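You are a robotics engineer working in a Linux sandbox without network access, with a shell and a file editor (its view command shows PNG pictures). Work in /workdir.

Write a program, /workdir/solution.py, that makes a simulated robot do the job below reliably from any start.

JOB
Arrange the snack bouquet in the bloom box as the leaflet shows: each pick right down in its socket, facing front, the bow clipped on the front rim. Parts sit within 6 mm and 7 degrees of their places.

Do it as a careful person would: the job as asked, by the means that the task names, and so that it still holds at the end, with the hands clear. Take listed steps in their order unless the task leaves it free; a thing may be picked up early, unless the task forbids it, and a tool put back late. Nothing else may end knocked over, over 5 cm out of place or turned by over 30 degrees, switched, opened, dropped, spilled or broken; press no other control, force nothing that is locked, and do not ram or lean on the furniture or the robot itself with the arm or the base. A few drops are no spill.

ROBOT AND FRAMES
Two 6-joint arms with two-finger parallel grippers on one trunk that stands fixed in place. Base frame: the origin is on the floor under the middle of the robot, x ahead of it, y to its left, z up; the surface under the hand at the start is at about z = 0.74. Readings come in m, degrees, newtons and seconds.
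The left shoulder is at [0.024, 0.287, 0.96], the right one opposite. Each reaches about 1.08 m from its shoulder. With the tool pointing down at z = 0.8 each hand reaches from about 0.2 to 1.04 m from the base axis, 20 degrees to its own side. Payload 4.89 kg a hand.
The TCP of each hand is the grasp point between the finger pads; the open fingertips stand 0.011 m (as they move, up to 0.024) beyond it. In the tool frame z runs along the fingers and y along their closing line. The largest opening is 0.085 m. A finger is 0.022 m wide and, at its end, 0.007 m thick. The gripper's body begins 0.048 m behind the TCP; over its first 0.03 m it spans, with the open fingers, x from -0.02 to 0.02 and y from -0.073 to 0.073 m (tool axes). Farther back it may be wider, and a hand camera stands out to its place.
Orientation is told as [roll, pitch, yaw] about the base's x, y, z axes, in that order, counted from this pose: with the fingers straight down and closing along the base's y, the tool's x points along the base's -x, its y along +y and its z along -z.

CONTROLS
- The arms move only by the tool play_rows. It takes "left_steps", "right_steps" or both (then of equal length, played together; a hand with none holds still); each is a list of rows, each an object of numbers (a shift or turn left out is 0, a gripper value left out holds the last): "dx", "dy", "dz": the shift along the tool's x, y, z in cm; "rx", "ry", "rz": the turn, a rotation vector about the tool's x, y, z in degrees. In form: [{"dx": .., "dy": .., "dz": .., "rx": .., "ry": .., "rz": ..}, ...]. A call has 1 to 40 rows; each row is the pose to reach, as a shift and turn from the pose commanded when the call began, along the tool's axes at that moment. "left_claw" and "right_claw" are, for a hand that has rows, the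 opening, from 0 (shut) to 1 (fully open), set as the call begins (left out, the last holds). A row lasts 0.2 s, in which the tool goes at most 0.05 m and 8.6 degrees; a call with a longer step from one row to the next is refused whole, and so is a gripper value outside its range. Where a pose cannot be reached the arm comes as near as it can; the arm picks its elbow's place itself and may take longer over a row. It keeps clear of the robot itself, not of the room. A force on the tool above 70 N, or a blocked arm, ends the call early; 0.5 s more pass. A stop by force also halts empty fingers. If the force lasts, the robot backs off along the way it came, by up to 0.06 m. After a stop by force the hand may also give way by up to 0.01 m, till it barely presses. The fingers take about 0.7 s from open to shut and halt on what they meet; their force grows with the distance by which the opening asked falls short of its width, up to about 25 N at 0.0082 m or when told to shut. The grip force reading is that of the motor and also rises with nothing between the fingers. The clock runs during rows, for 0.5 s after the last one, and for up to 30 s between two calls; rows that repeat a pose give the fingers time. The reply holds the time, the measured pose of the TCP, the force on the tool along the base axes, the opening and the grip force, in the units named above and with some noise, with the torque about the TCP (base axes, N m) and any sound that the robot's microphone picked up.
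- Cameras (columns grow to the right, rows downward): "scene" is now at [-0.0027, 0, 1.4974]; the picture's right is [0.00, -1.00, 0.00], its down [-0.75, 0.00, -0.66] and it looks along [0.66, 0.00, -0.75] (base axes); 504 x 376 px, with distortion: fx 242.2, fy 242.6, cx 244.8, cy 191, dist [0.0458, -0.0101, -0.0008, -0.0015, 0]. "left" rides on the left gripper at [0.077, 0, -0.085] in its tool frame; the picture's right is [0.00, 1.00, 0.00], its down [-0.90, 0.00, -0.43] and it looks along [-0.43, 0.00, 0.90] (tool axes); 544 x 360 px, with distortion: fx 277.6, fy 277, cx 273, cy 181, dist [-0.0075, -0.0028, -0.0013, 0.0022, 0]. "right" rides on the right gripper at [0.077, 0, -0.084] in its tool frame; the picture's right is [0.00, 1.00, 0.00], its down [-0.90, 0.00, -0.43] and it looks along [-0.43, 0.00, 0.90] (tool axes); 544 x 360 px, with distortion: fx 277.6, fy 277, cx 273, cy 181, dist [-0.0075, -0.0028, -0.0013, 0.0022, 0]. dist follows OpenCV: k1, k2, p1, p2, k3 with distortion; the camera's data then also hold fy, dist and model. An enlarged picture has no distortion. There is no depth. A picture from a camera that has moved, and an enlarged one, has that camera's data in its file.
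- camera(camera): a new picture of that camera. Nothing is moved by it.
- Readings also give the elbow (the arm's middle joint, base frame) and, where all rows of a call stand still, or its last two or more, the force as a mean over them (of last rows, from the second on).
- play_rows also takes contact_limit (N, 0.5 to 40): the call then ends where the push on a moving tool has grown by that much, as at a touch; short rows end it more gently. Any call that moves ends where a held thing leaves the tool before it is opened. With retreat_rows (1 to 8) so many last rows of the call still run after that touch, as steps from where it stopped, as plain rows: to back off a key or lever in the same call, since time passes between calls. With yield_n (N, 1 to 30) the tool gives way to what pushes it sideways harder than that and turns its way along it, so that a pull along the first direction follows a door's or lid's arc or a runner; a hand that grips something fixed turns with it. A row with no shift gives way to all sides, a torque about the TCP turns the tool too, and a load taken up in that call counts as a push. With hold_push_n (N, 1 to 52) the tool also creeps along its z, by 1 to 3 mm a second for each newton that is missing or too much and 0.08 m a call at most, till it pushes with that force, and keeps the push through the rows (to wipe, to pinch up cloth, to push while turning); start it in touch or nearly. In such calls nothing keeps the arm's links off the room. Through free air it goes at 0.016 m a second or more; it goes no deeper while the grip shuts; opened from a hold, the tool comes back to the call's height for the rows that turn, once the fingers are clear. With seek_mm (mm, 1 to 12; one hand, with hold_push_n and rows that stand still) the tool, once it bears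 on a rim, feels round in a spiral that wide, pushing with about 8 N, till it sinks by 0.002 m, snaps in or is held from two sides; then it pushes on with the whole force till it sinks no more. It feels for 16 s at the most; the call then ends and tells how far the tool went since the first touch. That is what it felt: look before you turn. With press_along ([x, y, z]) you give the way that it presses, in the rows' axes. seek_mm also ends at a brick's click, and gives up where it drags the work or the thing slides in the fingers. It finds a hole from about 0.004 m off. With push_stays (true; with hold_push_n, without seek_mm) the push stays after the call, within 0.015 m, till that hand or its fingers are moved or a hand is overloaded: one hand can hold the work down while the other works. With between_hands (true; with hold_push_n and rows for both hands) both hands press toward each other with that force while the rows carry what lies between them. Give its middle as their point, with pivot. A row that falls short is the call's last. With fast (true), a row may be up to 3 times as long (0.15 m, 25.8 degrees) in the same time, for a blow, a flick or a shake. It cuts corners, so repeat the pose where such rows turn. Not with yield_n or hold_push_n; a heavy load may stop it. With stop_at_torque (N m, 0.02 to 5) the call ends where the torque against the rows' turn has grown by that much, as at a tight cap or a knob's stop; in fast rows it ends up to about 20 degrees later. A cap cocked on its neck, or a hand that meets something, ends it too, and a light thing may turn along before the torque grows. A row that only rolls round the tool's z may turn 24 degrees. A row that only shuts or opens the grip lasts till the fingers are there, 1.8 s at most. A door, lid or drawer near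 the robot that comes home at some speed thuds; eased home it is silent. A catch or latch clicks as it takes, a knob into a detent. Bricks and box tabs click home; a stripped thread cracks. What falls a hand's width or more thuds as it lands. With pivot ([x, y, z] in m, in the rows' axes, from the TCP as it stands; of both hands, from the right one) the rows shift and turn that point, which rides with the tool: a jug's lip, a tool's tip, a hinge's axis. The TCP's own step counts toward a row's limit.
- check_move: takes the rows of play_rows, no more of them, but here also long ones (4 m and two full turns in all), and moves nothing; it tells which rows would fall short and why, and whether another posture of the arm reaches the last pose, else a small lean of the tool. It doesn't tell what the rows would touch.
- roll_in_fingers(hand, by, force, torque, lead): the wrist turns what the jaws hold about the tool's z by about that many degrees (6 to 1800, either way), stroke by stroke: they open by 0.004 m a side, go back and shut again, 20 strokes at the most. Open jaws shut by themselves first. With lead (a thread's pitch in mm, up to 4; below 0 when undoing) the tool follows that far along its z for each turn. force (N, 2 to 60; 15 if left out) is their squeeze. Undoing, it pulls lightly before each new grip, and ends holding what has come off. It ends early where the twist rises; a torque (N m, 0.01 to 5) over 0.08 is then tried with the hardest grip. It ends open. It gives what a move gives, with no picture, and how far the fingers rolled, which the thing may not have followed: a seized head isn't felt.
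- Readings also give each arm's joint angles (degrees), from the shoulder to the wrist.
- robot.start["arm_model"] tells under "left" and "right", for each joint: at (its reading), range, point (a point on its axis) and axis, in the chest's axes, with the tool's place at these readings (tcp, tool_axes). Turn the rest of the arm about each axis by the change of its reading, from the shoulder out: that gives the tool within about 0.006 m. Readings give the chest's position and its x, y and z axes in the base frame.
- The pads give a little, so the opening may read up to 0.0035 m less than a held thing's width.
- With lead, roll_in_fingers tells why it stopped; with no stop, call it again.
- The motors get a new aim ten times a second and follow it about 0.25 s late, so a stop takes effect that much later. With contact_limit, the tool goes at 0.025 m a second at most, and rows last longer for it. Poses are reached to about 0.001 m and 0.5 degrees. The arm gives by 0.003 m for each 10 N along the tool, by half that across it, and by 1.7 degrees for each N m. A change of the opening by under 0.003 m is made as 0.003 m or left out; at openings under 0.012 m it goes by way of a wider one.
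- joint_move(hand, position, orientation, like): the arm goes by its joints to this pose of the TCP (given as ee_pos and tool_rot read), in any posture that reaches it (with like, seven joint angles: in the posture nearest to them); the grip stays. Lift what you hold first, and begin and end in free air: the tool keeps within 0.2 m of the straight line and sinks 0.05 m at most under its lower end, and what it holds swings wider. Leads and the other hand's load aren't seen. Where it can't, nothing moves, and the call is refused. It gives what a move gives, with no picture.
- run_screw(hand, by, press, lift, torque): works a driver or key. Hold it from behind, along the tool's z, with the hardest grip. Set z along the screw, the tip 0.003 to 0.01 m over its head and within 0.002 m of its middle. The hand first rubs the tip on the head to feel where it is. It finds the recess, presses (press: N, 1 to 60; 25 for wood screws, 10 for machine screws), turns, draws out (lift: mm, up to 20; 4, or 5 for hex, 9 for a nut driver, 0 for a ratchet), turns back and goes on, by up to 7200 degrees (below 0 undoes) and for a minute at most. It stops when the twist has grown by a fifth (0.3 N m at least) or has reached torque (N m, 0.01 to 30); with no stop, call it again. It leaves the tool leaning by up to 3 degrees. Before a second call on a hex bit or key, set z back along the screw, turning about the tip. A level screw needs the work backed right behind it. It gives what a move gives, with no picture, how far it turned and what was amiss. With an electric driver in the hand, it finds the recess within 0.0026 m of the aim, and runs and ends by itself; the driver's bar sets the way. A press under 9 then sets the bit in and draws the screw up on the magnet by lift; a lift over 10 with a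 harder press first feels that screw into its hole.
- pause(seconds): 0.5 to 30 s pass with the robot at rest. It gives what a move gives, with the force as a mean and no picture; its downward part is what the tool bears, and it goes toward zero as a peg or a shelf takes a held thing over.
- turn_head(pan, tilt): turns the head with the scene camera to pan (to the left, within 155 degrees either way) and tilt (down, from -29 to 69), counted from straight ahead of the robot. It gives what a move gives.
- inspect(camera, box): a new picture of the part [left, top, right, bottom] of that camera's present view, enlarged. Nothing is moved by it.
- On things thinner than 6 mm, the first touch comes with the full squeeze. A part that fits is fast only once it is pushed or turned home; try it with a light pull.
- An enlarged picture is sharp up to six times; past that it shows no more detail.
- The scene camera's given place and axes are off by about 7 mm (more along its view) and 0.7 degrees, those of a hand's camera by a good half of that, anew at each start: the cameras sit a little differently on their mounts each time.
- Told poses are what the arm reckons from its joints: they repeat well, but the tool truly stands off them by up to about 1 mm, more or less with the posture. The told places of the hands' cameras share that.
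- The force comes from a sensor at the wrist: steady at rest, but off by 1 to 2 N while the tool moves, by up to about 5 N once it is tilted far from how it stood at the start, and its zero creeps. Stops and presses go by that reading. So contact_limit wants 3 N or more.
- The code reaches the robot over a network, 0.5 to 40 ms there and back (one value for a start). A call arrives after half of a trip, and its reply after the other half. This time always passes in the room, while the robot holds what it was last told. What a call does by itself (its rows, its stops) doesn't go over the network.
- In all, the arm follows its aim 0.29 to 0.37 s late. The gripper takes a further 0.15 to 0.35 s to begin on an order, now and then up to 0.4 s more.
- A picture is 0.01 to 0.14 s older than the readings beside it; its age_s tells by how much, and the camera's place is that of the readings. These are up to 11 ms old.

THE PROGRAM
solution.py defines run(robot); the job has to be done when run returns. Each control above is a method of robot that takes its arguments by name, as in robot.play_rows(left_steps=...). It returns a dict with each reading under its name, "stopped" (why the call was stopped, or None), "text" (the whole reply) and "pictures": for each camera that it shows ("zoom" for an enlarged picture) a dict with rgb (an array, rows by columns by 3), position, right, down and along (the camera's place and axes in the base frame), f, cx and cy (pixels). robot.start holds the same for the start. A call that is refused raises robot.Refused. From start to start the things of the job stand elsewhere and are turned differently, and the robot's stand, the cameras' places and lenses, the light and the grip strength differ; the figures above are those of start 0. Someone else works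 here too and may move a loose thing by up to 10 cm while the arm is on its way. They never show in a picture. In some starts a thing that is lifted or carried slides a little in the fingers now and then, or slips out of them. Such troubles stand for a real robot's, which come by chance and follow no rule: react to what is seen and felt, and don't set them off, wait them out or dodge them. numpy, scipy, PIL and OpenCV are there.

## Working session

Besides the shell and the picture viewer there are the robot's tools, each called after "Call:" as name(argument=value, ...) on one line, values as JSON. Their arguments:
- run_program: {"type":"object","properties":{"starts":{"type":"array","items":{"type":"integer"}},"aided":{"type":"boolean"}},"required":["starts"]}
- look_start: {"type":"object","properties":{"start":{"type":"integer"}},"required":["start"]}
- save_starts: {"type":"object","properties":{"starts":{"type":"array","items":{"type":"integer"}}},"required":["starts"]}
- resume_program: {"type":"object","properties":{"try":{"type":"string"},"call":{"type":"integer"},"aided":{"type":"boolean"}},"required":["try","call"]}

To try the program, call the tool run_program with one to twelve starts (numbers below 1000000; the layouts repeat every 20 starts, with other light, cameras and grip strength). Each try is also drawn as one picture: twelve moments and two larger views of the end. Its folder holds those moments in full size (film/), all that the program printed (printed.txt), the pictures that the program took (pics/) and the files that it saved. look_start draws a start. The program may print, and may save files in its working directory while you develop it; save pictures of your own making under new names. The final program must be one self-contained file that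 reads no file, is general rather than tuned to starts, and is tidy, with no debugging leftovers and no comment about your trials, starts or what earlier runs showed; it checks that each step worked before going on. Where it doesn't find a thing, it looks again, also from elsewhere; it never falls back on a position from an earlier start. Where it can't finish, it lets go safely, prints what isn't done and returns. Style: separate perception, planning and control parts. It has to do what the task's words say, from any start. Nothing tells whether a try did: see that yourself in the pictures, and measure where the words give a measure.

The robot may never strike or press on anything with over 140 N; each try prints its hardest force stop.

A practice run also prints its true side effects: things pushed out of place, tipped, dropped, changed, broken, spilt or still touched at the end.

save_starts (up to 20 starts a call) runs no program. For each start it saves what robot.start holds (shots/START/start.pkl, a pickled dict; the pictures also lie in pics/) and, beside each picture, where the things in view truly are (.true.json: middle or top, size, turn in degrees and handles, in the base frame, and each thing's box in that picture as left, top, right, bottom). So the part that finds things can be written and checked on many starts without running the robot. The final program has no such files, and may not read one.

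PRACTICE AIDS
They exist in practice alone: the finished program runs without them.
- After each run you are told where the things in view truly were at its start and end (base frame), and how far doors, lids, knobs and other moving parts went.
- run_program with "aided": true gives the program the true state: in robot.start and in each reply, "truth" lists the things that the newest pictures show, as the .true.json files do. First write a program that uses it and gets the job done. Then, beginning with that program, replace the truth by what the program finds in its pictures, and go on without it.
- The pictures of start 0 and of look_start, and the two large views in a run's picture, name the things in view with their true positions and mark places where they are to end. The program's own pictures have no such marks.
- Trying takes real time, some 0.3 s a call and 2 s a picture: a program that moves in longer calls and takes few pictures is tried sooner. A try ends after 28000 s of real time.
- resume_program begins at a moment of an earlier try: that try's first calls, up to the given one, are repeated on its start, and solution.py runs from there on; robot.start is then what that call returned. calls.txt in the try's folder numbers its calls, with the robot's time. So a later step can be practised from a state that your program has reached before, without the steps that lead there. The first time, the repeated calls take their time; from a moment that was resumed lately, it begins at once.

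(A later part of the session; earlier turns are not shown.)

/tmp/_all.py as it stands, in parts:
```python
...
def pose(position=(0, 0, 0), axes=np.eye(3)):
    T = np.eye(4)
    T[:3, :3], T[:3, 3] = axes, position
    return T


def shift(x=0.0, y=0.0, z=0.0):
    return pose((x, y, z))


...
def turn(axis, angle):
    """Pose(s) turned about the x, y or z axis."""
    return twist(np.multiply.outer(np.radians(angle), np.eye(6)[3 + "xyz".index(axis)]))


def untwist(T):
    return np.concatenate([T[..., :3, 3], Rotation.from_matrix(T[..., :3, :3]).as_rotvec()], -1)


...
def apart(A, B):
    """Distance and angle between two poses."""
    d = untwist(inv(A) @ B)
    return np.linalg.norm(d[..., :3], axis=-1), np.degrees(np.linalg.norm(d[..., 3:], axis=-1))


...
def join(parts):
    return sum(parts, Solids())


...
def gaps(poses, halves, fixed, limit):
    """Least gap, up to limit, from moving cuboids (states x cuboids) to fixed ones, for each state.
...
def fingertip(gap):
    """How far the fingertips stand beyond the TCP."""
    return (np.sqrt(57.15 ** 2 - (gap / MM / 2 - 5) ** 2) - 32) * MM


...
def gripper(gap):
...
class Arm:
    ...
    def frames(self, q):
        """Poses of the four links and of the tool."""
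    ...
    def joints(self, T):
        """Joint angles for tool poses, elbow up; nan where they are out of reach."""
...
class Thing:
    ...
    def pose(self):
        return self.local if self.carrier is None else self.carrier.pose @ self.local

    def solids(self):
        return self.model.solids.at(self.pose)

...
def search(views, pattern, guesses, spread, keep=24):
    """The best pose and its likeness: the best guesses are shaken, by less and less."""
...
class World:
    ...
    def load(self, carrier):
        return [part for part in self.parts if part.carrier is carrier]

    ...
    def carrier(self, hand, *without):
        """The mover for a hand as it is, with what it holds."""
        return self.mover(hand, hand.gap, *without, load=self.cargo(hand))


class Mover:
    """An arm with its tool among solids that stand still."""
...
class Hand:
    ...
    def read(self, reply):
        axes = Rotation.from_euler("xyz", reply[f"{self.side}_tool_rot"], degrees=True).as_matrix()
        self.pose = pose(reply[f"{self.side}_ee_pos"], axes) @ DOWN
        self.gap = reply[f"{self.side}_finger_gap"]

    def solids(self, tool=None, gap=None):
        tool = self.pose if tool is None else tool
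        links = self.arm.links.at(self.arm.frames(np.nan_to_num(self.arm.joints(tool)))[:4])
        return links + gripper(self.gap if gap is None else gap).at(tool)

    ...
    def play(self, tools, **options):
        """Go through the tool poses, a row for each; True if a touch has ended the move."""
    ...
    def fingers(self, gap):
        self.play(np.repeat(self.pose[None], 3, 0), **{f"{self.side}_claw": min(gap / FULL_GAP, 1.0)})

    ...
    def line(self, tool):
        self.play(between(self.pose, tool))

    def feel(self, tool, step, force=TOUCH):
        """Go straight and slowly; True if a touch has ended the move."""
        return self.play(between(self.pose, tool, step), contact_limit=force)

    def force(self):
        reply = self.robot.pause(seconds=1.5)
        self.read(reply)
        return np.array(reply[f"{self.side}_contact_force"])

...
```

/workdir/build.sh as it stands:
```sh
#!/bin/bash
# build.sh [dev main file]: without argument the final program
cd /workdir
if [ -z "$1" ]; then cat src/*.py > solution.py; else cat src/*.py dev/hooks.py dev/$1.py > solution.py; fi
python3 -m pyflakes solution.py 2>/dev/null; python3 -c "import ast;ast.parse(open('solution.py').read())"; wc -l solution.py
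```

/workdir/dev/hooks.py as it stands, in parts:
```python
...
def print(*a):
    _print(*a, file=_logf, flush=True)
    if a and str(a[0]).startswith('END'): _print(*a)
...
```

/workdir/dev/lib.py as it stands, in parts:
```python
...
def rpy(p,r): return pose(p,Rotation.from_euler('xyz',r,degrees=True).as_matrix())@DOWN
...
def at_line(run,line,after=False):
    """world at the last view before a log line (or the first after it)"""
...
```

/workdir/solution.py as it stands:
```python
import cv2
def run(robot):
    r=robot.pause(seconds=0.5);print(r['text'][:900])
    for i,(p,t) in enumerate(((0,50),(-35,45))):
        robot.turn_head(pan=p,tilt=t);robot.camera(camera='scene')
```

View /workdir/v.png

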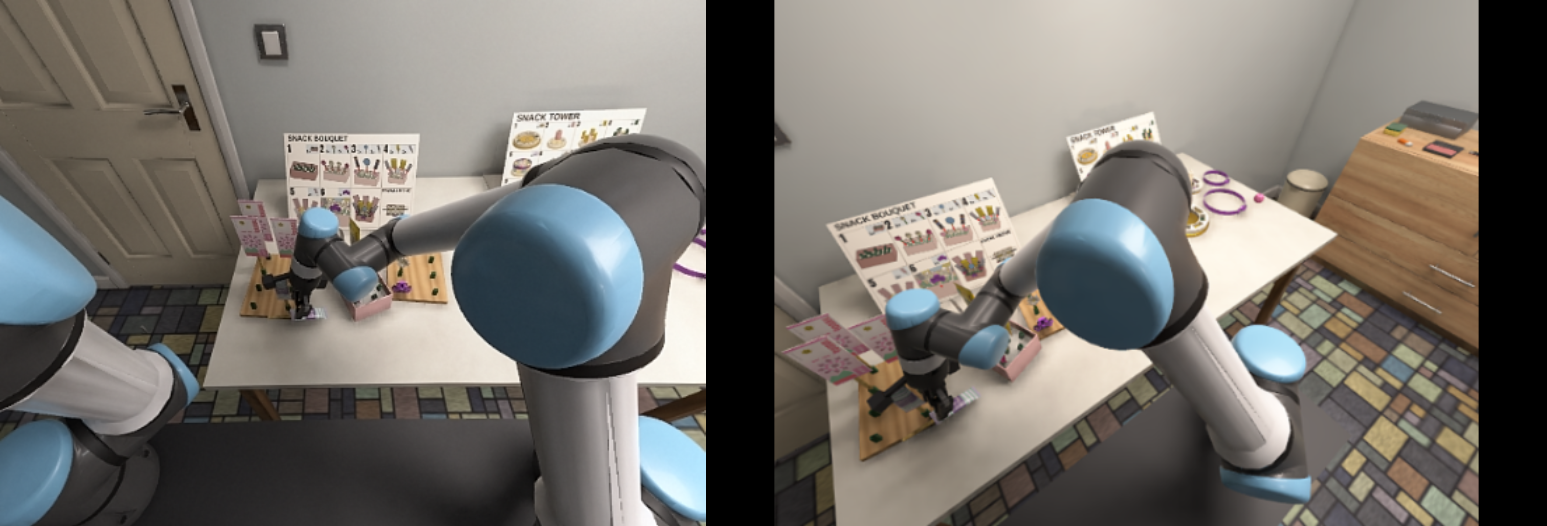

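```bash
cd /workdir && cat > /tmp/a.py <<'E'
exec(open('/workdir/dev/lib.py').read())
W=at_line('020_start5',340);h=W.hands[1];T=rpy([0.4371, 0.1213, 0.8101],[1.3, 15.4, -76.2]);q=h.arm.joints(T[None])
for p in W.parts:
    if p.carrier is None: continue
    m=Mover(h.arm,gripper(.052),p.solids());P=h.arm.frames(q)[:,m.frame]@m.body.poses
    g=[gaps(P[:,k:k+1],m.body.halves[k:k+1],m.fixed,.08)[0] for k in range(len(m.body))]
    if min(g)<.045: print(p.model.name,p.carrier.model.name,(np.array(g)*1000).round().astype(int))
print([(t['name'],t.get('size')) for t in W.truth][:20])
E
python3 /tmp/a.py; ls shots | head -30; python3 -c "
import json,glob
for t in json.load(open(glob.glob('/workdir/shots/0/pics/*scene.true.json')[0])): 
    if isinstance(t,dict) and ('bow' in t['name'] or 'rack' in t['name']): print(t)"
```

```text
coconut snack rack [80 80 80  6  8  7 18  2 18 33 33 33 47 20 37  3  3 60  3  1]
wafer bloom box [34 34 67 80 80 80 80 80 80 80 80 80 80 80 80 80 80 80 80 80]
[('bloom box', [0.19, 0.112, 0.068]), ('pink daisy pick', [0.042, 0.016, 0.091]), ('white daisy pick', [0.042, 0.016, 0.091]), ('white daisy pick', [0.042, 0.016, 0.091]), ('pink daisy pick', [0.042, 0.016, 0.091]), ('owl pick', [0.035, 0.004, 0.144]), ('greeting pick', [0.059, 0.004, 0.133]), ('owl pick', [0.035, 0.004, 0.144]), ('coconut pick', [0.038, 0.014, 0.162]), ('wafer pick', [0.064, 0.014, 0.185]), ('wafer pick', [0.064, 0.014, 0.185]), ('coconut pick', [0.038, 0.014, 0.162]), ('money pick', [0.065, 0.004, 0.236]), ('money pick', [0.065, 0.004, 0.236]), ('money pick', [0.065, 0.004, 0.236]), ('clip-on bow', [0.057, 0.021, 0.033])]
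0
1
10
11
12
13
14
15
16
17
18
19
2
3
4
5
6
7
8
9
```

```bash
cd /workdir && cat > /tmp/a.py <<'E'
import re,glob,numpy as np
for r in sorted(glob.glob('/workdir/runs/020*')):
    L=open(r+'/log.txt').read().split('\n');out=[]
    for i,l in enumerate(L):
        if 'set_in' in l and 'EXC' not in l: k=l.split()[-1][:2]
        if ' force [' in l and ' force [' in L[i+1]:
            f=[np.array(x.split('[')[1].split(']')[0].split(),float) for x in (l,L[i+1])]
            m=re.search(r'left \[(.*?)\]',L[i+2]);d=np.linalg.norm(np.array(m[1].split(),float)) if m else 0
            out.append('%s%.1f/%.0f'%(k,(f[1]-f[0])[2],d))
    print(r[-2:],' '.join(out))
E
python3 /tmp/a.py; cat dev/static.py | head -40
```

```text
20 da0.9/9 da2.2/9 da4.3/10 da3.2/10 da4.9/10 ow5.1/10 gr4.8/10 ow3.2/10 wa1.9/9 wa4.4/9 co4.8/10 co3.7/9 mo3.3/9 mo3.5/9 mo3.8/11
21 da4.6/10 da2.4/9 da2.5/9 ow3.6/10 gr3.7/8 ow2.5/9 wa3.3/11 wa3.1/11 co1.5/10 co4.3/10 mo3.6/10 mo4.3/11 mo2.8/10
22 da1.7/9 da3.4/9 da4.0/9 da4.5/8 ow3.8/11 ow3.3/9 wa4.1/8 wa-1.2/5 co3.5/8 co1.7/9 mo2.4/12 mo4.0/21 mo4.6/11
23 da4.3/10 da3.8/10 da3.5/10 da4.7/10 ow3.7/11 gr2.7/10 ow1.7/12 wa2.8/8 wa1.6/9 co3.5/8 co5.2/11 mo3.4/11 mo2.6/11 mo2.7/10
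27 da4.0/10 da2.6/9 ow4.2/10 gr2.7/8 ow3.9/11 wa4.4/8 wa3.2/9 co3.0/12 mo3.8/11 mo4.5/11 mo2.2/11
29 da3.4/9 da3.1/10 da3.9/9 da2.9/9 ow4.3/11 gr3.2/9 ow1.6/10 wa5.2/9 wa4.7/9 co1.7/10 co1.7/8 mo3.4/11 mo2.9/11 mo3.1/12
31 da3.3/10 da2.6/7 da2.5/9 da4.4/11 ow2.2/10 gr3.5/8 ow3.2/11 wa1.5/9 wa3.1/15 co4.2/10 co2.0/11 mo3.9/10 mo4.7/11 mo3.8/11
34 da1.5/10 da2.7/9 da4.7/9 da3.2/9 ow4.0/10 gr2.0/6 ow3.9/9 wa3.5/9 wa4.3/11 co3.9/9 co3.4/9 mo4.5/9 mo4.3/10 mo3.0/10
36 da5.7/10 da2.1/9 da3.6/10 da1.7/12 ow4.5/10 gr5.1/9 ow4.7/10 wa2.4/8 wa4.6/11 co3.8/12 co3.1/11 mo2.0/11 mo2.3/8 mo2.3/11
t5 da2.7/10 da3.8/10 da4.0/19 ow3.6/19 ow2.7/11 gr3.0/9 ow2.4/8 wa2.7/9 wa2.6/8 co2.8/9 co2.9/7 mo4.4/8 mo5.2/9 mo4.2/9
import sys,json;sys.path.insert(0,'/workdir/dev')
from lib import *
import lib
class H:
    def __init__(s,side):s.side=side;s.arm=Arm(side);s.gap=.085;s.pose=shift(.32,.62*s.arm.sign,1.15)@DOWN
    def solids(s):
        F=s.arm.frames(s.arm.joints(s.pose));return s.arm.links.at(F[:4])+gripper(s.gap).at(s.pose)
def truth(s):
    T={}
    for c in ['scene','left','right']:
        for t in json.load(open(f'/workdir/shots/{s}/pics/000_{c}.true.json'))['things']:T[(t['name'],tuple(t['centre']))]=t
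    return list(T.values())
def mkworld(s):
    tr=truth(s);W=World([H('left'),H('right')]);W.clutter=Solids();W.box=Thing(BOX,tbox(tr))
    for i,(M,pl) in enumerate(RACKS):
        R=Thing(M,track(tr,i));W.racks.append(R);W.parts+=[Thing(k,p,R) for k,p in pl]
    return W
if __name__=='__main__':
  for s in range(20):
    W=mkworld(s);out=[];t=time.time()
    for step in LEAFLET:
        for kind,seat in step:
            res=[]
            for p in [p for p in W.parts if p.model is kind and p.carrier is not W.box]:
                try:
                    h,g=plan_fetch(W,p,seat);res.append((p,h,g))
                except Trouble:pass
            if res:
                p,h,g=res[0];z=g[:3,2];out.append('%s%+03d'%(h.side[0],np.degrees(np.arcsin(z[0])))+('/%d'%np.degrees(np.arcsin(z[1])) if kind is BOW else ''))
            else:out.append('XXXX');p=[p for p in W.parts if p.model is kind and p.carrier is not W.box][0]
            p.carrier,p.local=W.box,seat
    print('%2d'%s,W.box.pose[:2,3],'%4d'%yaw(W.box.pose),' '.join(out),round(time.time()-t,1))
```

```bash
cd /workdir && cat > dev/exp_probe.py <<'E'
def go(job):
    W=job.world;hand=job.hands[1] if abs(job.hands[1].pose[1,3])<.4 else job.hands[0]
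    seat=W.box.pose@LEAFLET[-1][0][1]
    def tool(y,z,lean,x=0): 
        Ts=np.array([seat@shift(x,y,z)@turn('x',lean)@shift(y=.011)@turn('z',90+s)@DOWN@shift(z=-fingertip(0)) for s in (0,180)])
        return Ts[np.argmin(Ts[:,2,0]*-1*0+ (Ts[:,:3,0]@seat[:3,1]))]
    hand.line(pose(UP*.02)@hand.pose);hand.fingers(0)
    hand.line(tool(-.02,.02,40))
    for x,y in ((0,-20),(0,-16),(0,-12),(0,-8),(0,-4),(0,-1),(0,2),(.018,-12),(.018,-8)):
        hand.line(tool(y*MM,.008,40,x));f0=hand.force()
        r=hand.feel(tool(y*MM,-.025,40,x),MM,5);m=untwist(inv(tool(y*MM,0,40,x))@hand.pose)
        _print(x,y,r,'z',((hand.pose-tool(y*MM,0,40,x))[:3,3]@seat[:3,:3]*1000).round(1),(hand.force()-f0)@seat[:3,:3])
        hand.line(tool(y*MM,.008,40,x))
    hand.line(tool(-.002,.008,40));hand.feel(tool(-.002,-.01,40),MM,5);T=hand.pose;f0=hand.force()
    for d in (2,4,6):
        hand.play((pose(UP*-.002)@hand.pose)[None]);_print('cmd',d,((hand.pose-T)[:3,3]@seat[:3,:3]*1000).round(1),(hand.force()-f0)@seat[:3,:3])
    hand.line(tool(-.02,.02,40))
E
python3 dev/mkres.py 020_start36 187 exp_probe; sed -n 845,852p runs/020_start36/calls.txt
```

```text
1821 solution.py
845 2070.9 s inspect
846 2072.3 s play_rows
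847 2074.8 s play_rows
848 2083.4 s play_rows
849 2084.9 s play_rows
850 2087.2 s play_rows
851 2088.5 s play_rows
852 2094.0 s play_rows
```

Call:
resume_program(try="020_start36", call=845)

```text
start 36: the program crashed; ended at 2072 s after 4 calls; force stops 0; side effects: none; picture: runs/022_start36/film.png
truly, at the start (base frame, m): bloom box middle [0.582, 0.036, 0.774], turned -18.0 degrees; pink daisy pick middle [0.446, -0.289, 0.801], turned -75.0 degrees; white daisy pick middle [0.479, -0.181, 0.801], turned -75.0 degrees; white daisy pick middle [0.504, -0.274, 0.801], turned -75.0 degrees; pink daisy pick middle [0.553, -0.161, 0.771], turned 112.0 degrees; owl pick middle [0.601, -0.148, 0.828], turned -75.0 degrees; greeting pick middle [0.568, -0.256, 0.823], turned -75.0 degrees; owl pick middle [0.626, -0.241, 0.828], turned -75.0 degrees; coconut pick middle [0.591, 0.324, 0.76], turned 133.0 degrees; wafer pick middle [0.576, 0.279, 0.848], turned -82.0 degrees; wafer pick middle [0.59, 0.184, 0.848], turned -82.0 degrees; coconut pick middle [0.531, 0.175, 0.837], turned -82.0 degrees; money pick middle [0.64, 0.288, 0.874], turned -82.0 degrees; money pick middle [0.653, 0.193, 0.874], turned -82.0 degrees; money pick middle [0.699, 0.296, 0.874], turned -82.0 degrees; clip-on bow middle [0.422, -0.196, 0.786], turned -75.0 degrees
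truly, at the end (base frame, m): bloom box middle [0.579, 0.037, 0.774], turned -18.0 degrees; pink daisy pick middle [0.495, 0.017, 0.821], turned -15.0 degrees; white daisy pick middle [0.541, 0.002, 0.823], turned -18.0 degrees; white daisy pick middle [0.588, -0.013, 0.823], turned -22.0 degrees; pink daisy pick middle [0.635, -0.028, 0.821], turned -18.0 degrees; owl pick middle [0.637, 0.005, 0.847], turned -18.0 degrees; greeting pick middle [0.575, 0.025, 0.845], turned -18.0 degrees; owl pick middle [0.513, 0.045, 0.848], turned -16.0 degrees; coconut pick middle [0.676, 0.014, 0.852], turned -16.0 degrees; wafer pick middle [0.545, 0.056, 0.87], turned -18.0 degrees; wafer pick middle [0.618, 0.032, 0.869], turned -18.0 degrees; coconut pick middle [0.487, 0.075, 0.852], turned -18.0 degrees; money pick middle [0.512, 0.099, 0.89], turned -17.0 degrees; money pick middle [0.591, 0.074, 0.896], turned -16.0 degrees; money pick middle [0.67, 0.048, 0.89], turned -18.0 degrees; clip-on bow middle [0.561, -0.021, 0.795], turned -17.0 degrees
Traceback (most recent call last):
  File "solution.py", line 1794, in run
    if c == 'bloom box': T = [s for st in LEAFLET for k, s in st if np.allclose(s, T)][0]
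                             ~~~~~~~~~~~~~~~~~~~~~~~~~~~~~~~~~~~~~~~~~~~~~~~~~~~~~~~~~^^^
IndexError: list index out of range
```

```bash
cd /workdir && python3 - <<'E'
s=open('dev/mkres.py').read()
s=s.replace("T = [s for st in LEAFLET for k, s in st if np.allclose(s, T)][0]","T = min((s for st in LEAFLET for k, s in st), key=lambda s: apart(s, T)[0])")
open('dev/mkres.py','w').write(s)
E
python3 dev/mkres.py 020_start36 187 exp_probe
```

```text
1821 solution.py
```

Call:
resume_program(try="020_start36", call=845)

```text
start 36: the program ran to its end; ended at 2181 s after 62 calls; force stops 0; side effects: none; picture: runs/023_start36/film.png
truly, at the start (base frame, m): bloom box middle [0.582, 0.036, 0.774], turned -18.0 degrees; pink daisy pick middle [0.446, -0.289, 0.801], turned -75.0 degrees; white daisy pick middle [0.479, -0.181, 0.801], turned -75.0 degrees; white daisy pick middle [0.504, -0.274, 0.801], turned -75.0 degrees; pink daisy pick middle [0.553, -0.161, 0.771], turned 112.0 degrees; owl pick middle [0.601, -0.148, 0.828], turned -75.0 degrees; greeting pick middle [0.568, -0.256, 0.823], turned -75.0 degrees; owl pick middle [0.626, -0.241, 0.828], turned -75.0 degrees; coconut pick middle [0.591, 0.324, 0.76], turned 133.0 degrees; wafer pick middle [0.576, 0.279, 0.848], turned -82.0 degrees; wafer pick middle [0.59, 0.184, 0.848], turned -82.0 degrees; coconut pick middle [0.531, 0.175, 0.837], turned -82.0 degrees; money pick middle [0.64, 0.288, 0.874], turned -82.0 degrees; money pick middle [0.653, 0.193, 0.874], turned -82.0 degrees; money pick middle [0.699, 0.296, 0.874], turned -82.0 degrees; clip-on bow middle [0.422, -0.196, 0.786], turned -75.0 degrees
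truly, at the end (base frame, m): bloom box middle [0.582, 0.036, 0.774], turned -16.0 degrees; pink daisy pick middle [0.498, 0.014, 0.821], turned -14.0 degrees; white daisy pick middle [0.544, 0.0, 0.824], turned -17.0 degrees; white daisy pick middle [0.593, -0.014, 0.824], turned -13.0 degrees; pink daisy pick middle [0.64, -0.028, 0.821], turned -17.0 degrees; owl pick middle [0.64, 0.005, 0.847], turned -16.0 degrees; greeting pick middle [0.578, 0.023, 0.845], turned -16.0 degrees; owl pick middle [0.516, 0.042, 0.848], turned -15.0 degrees; coconut pick middle [0.679, 0.016, 0.852], turned -15.0 degrees; wafer pick middle [0.547, 0.055, 0.869], turned -17.0 degrees; wafer pick middle [0.621, 0.032, 0.869], turned -16.0 degrees; coconut pick middle [0.489, 0.072, 0.852], turned -17.0 degrees; money pick middle [0.514, 0.097, 0.89], turned -16.0 degrees; money pick middle [0.593, 0.073, 0.896], turned -15.0 degrees; money pick middle [0.672, 0.05, 0.89], turned -17.0 degrees; clip-on bow middle [0.565, -0.022, 0.795], turned -16.0 degrees
0 -20 True z [ 0.1 -0.7 -6.7] [ 0.41 -0.29  0.4 ]
0 -16 True z [ 0.  -0.2 -2.8] [ 0.09 -0.29  0.6 ]
0 -12 True z [0.4 0.2 0.5] [ 0.22 -0.03  1.9 ]
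0 -8 True z [ 0.1 -0.5  1.1] [-0.15  0.79  0.5 ]
0 -4 True z [0.2 0.1 0. ] [0.  0.  0.3]
0 -1 True z [ 0.3 -0.9  0.9] [-0.03  0.41  1.4 ]
0 2 True z [ 0.  -0.1  1.1] [1.03 1.7  2.4 ]
0.018 -12 True z [ 0.3 -0.6 -2.1] [ 0.88 -0.77  0.7 ]
0.018 -8 True z [ 0.3 -0.4  0.5] [0.64 1.26 1.5 ]
cmd 2 [-0.1 -0.1 -0.2] [-1.05 -0.34  4.2 ]
cmd 4 [-0.  -0.2 -0.4] [-1.56 -1.03  8.6 ]
cmd 6 [-0.2 -0.2 -0.5] [-1.13 -2.36 13.3 ]
END
```

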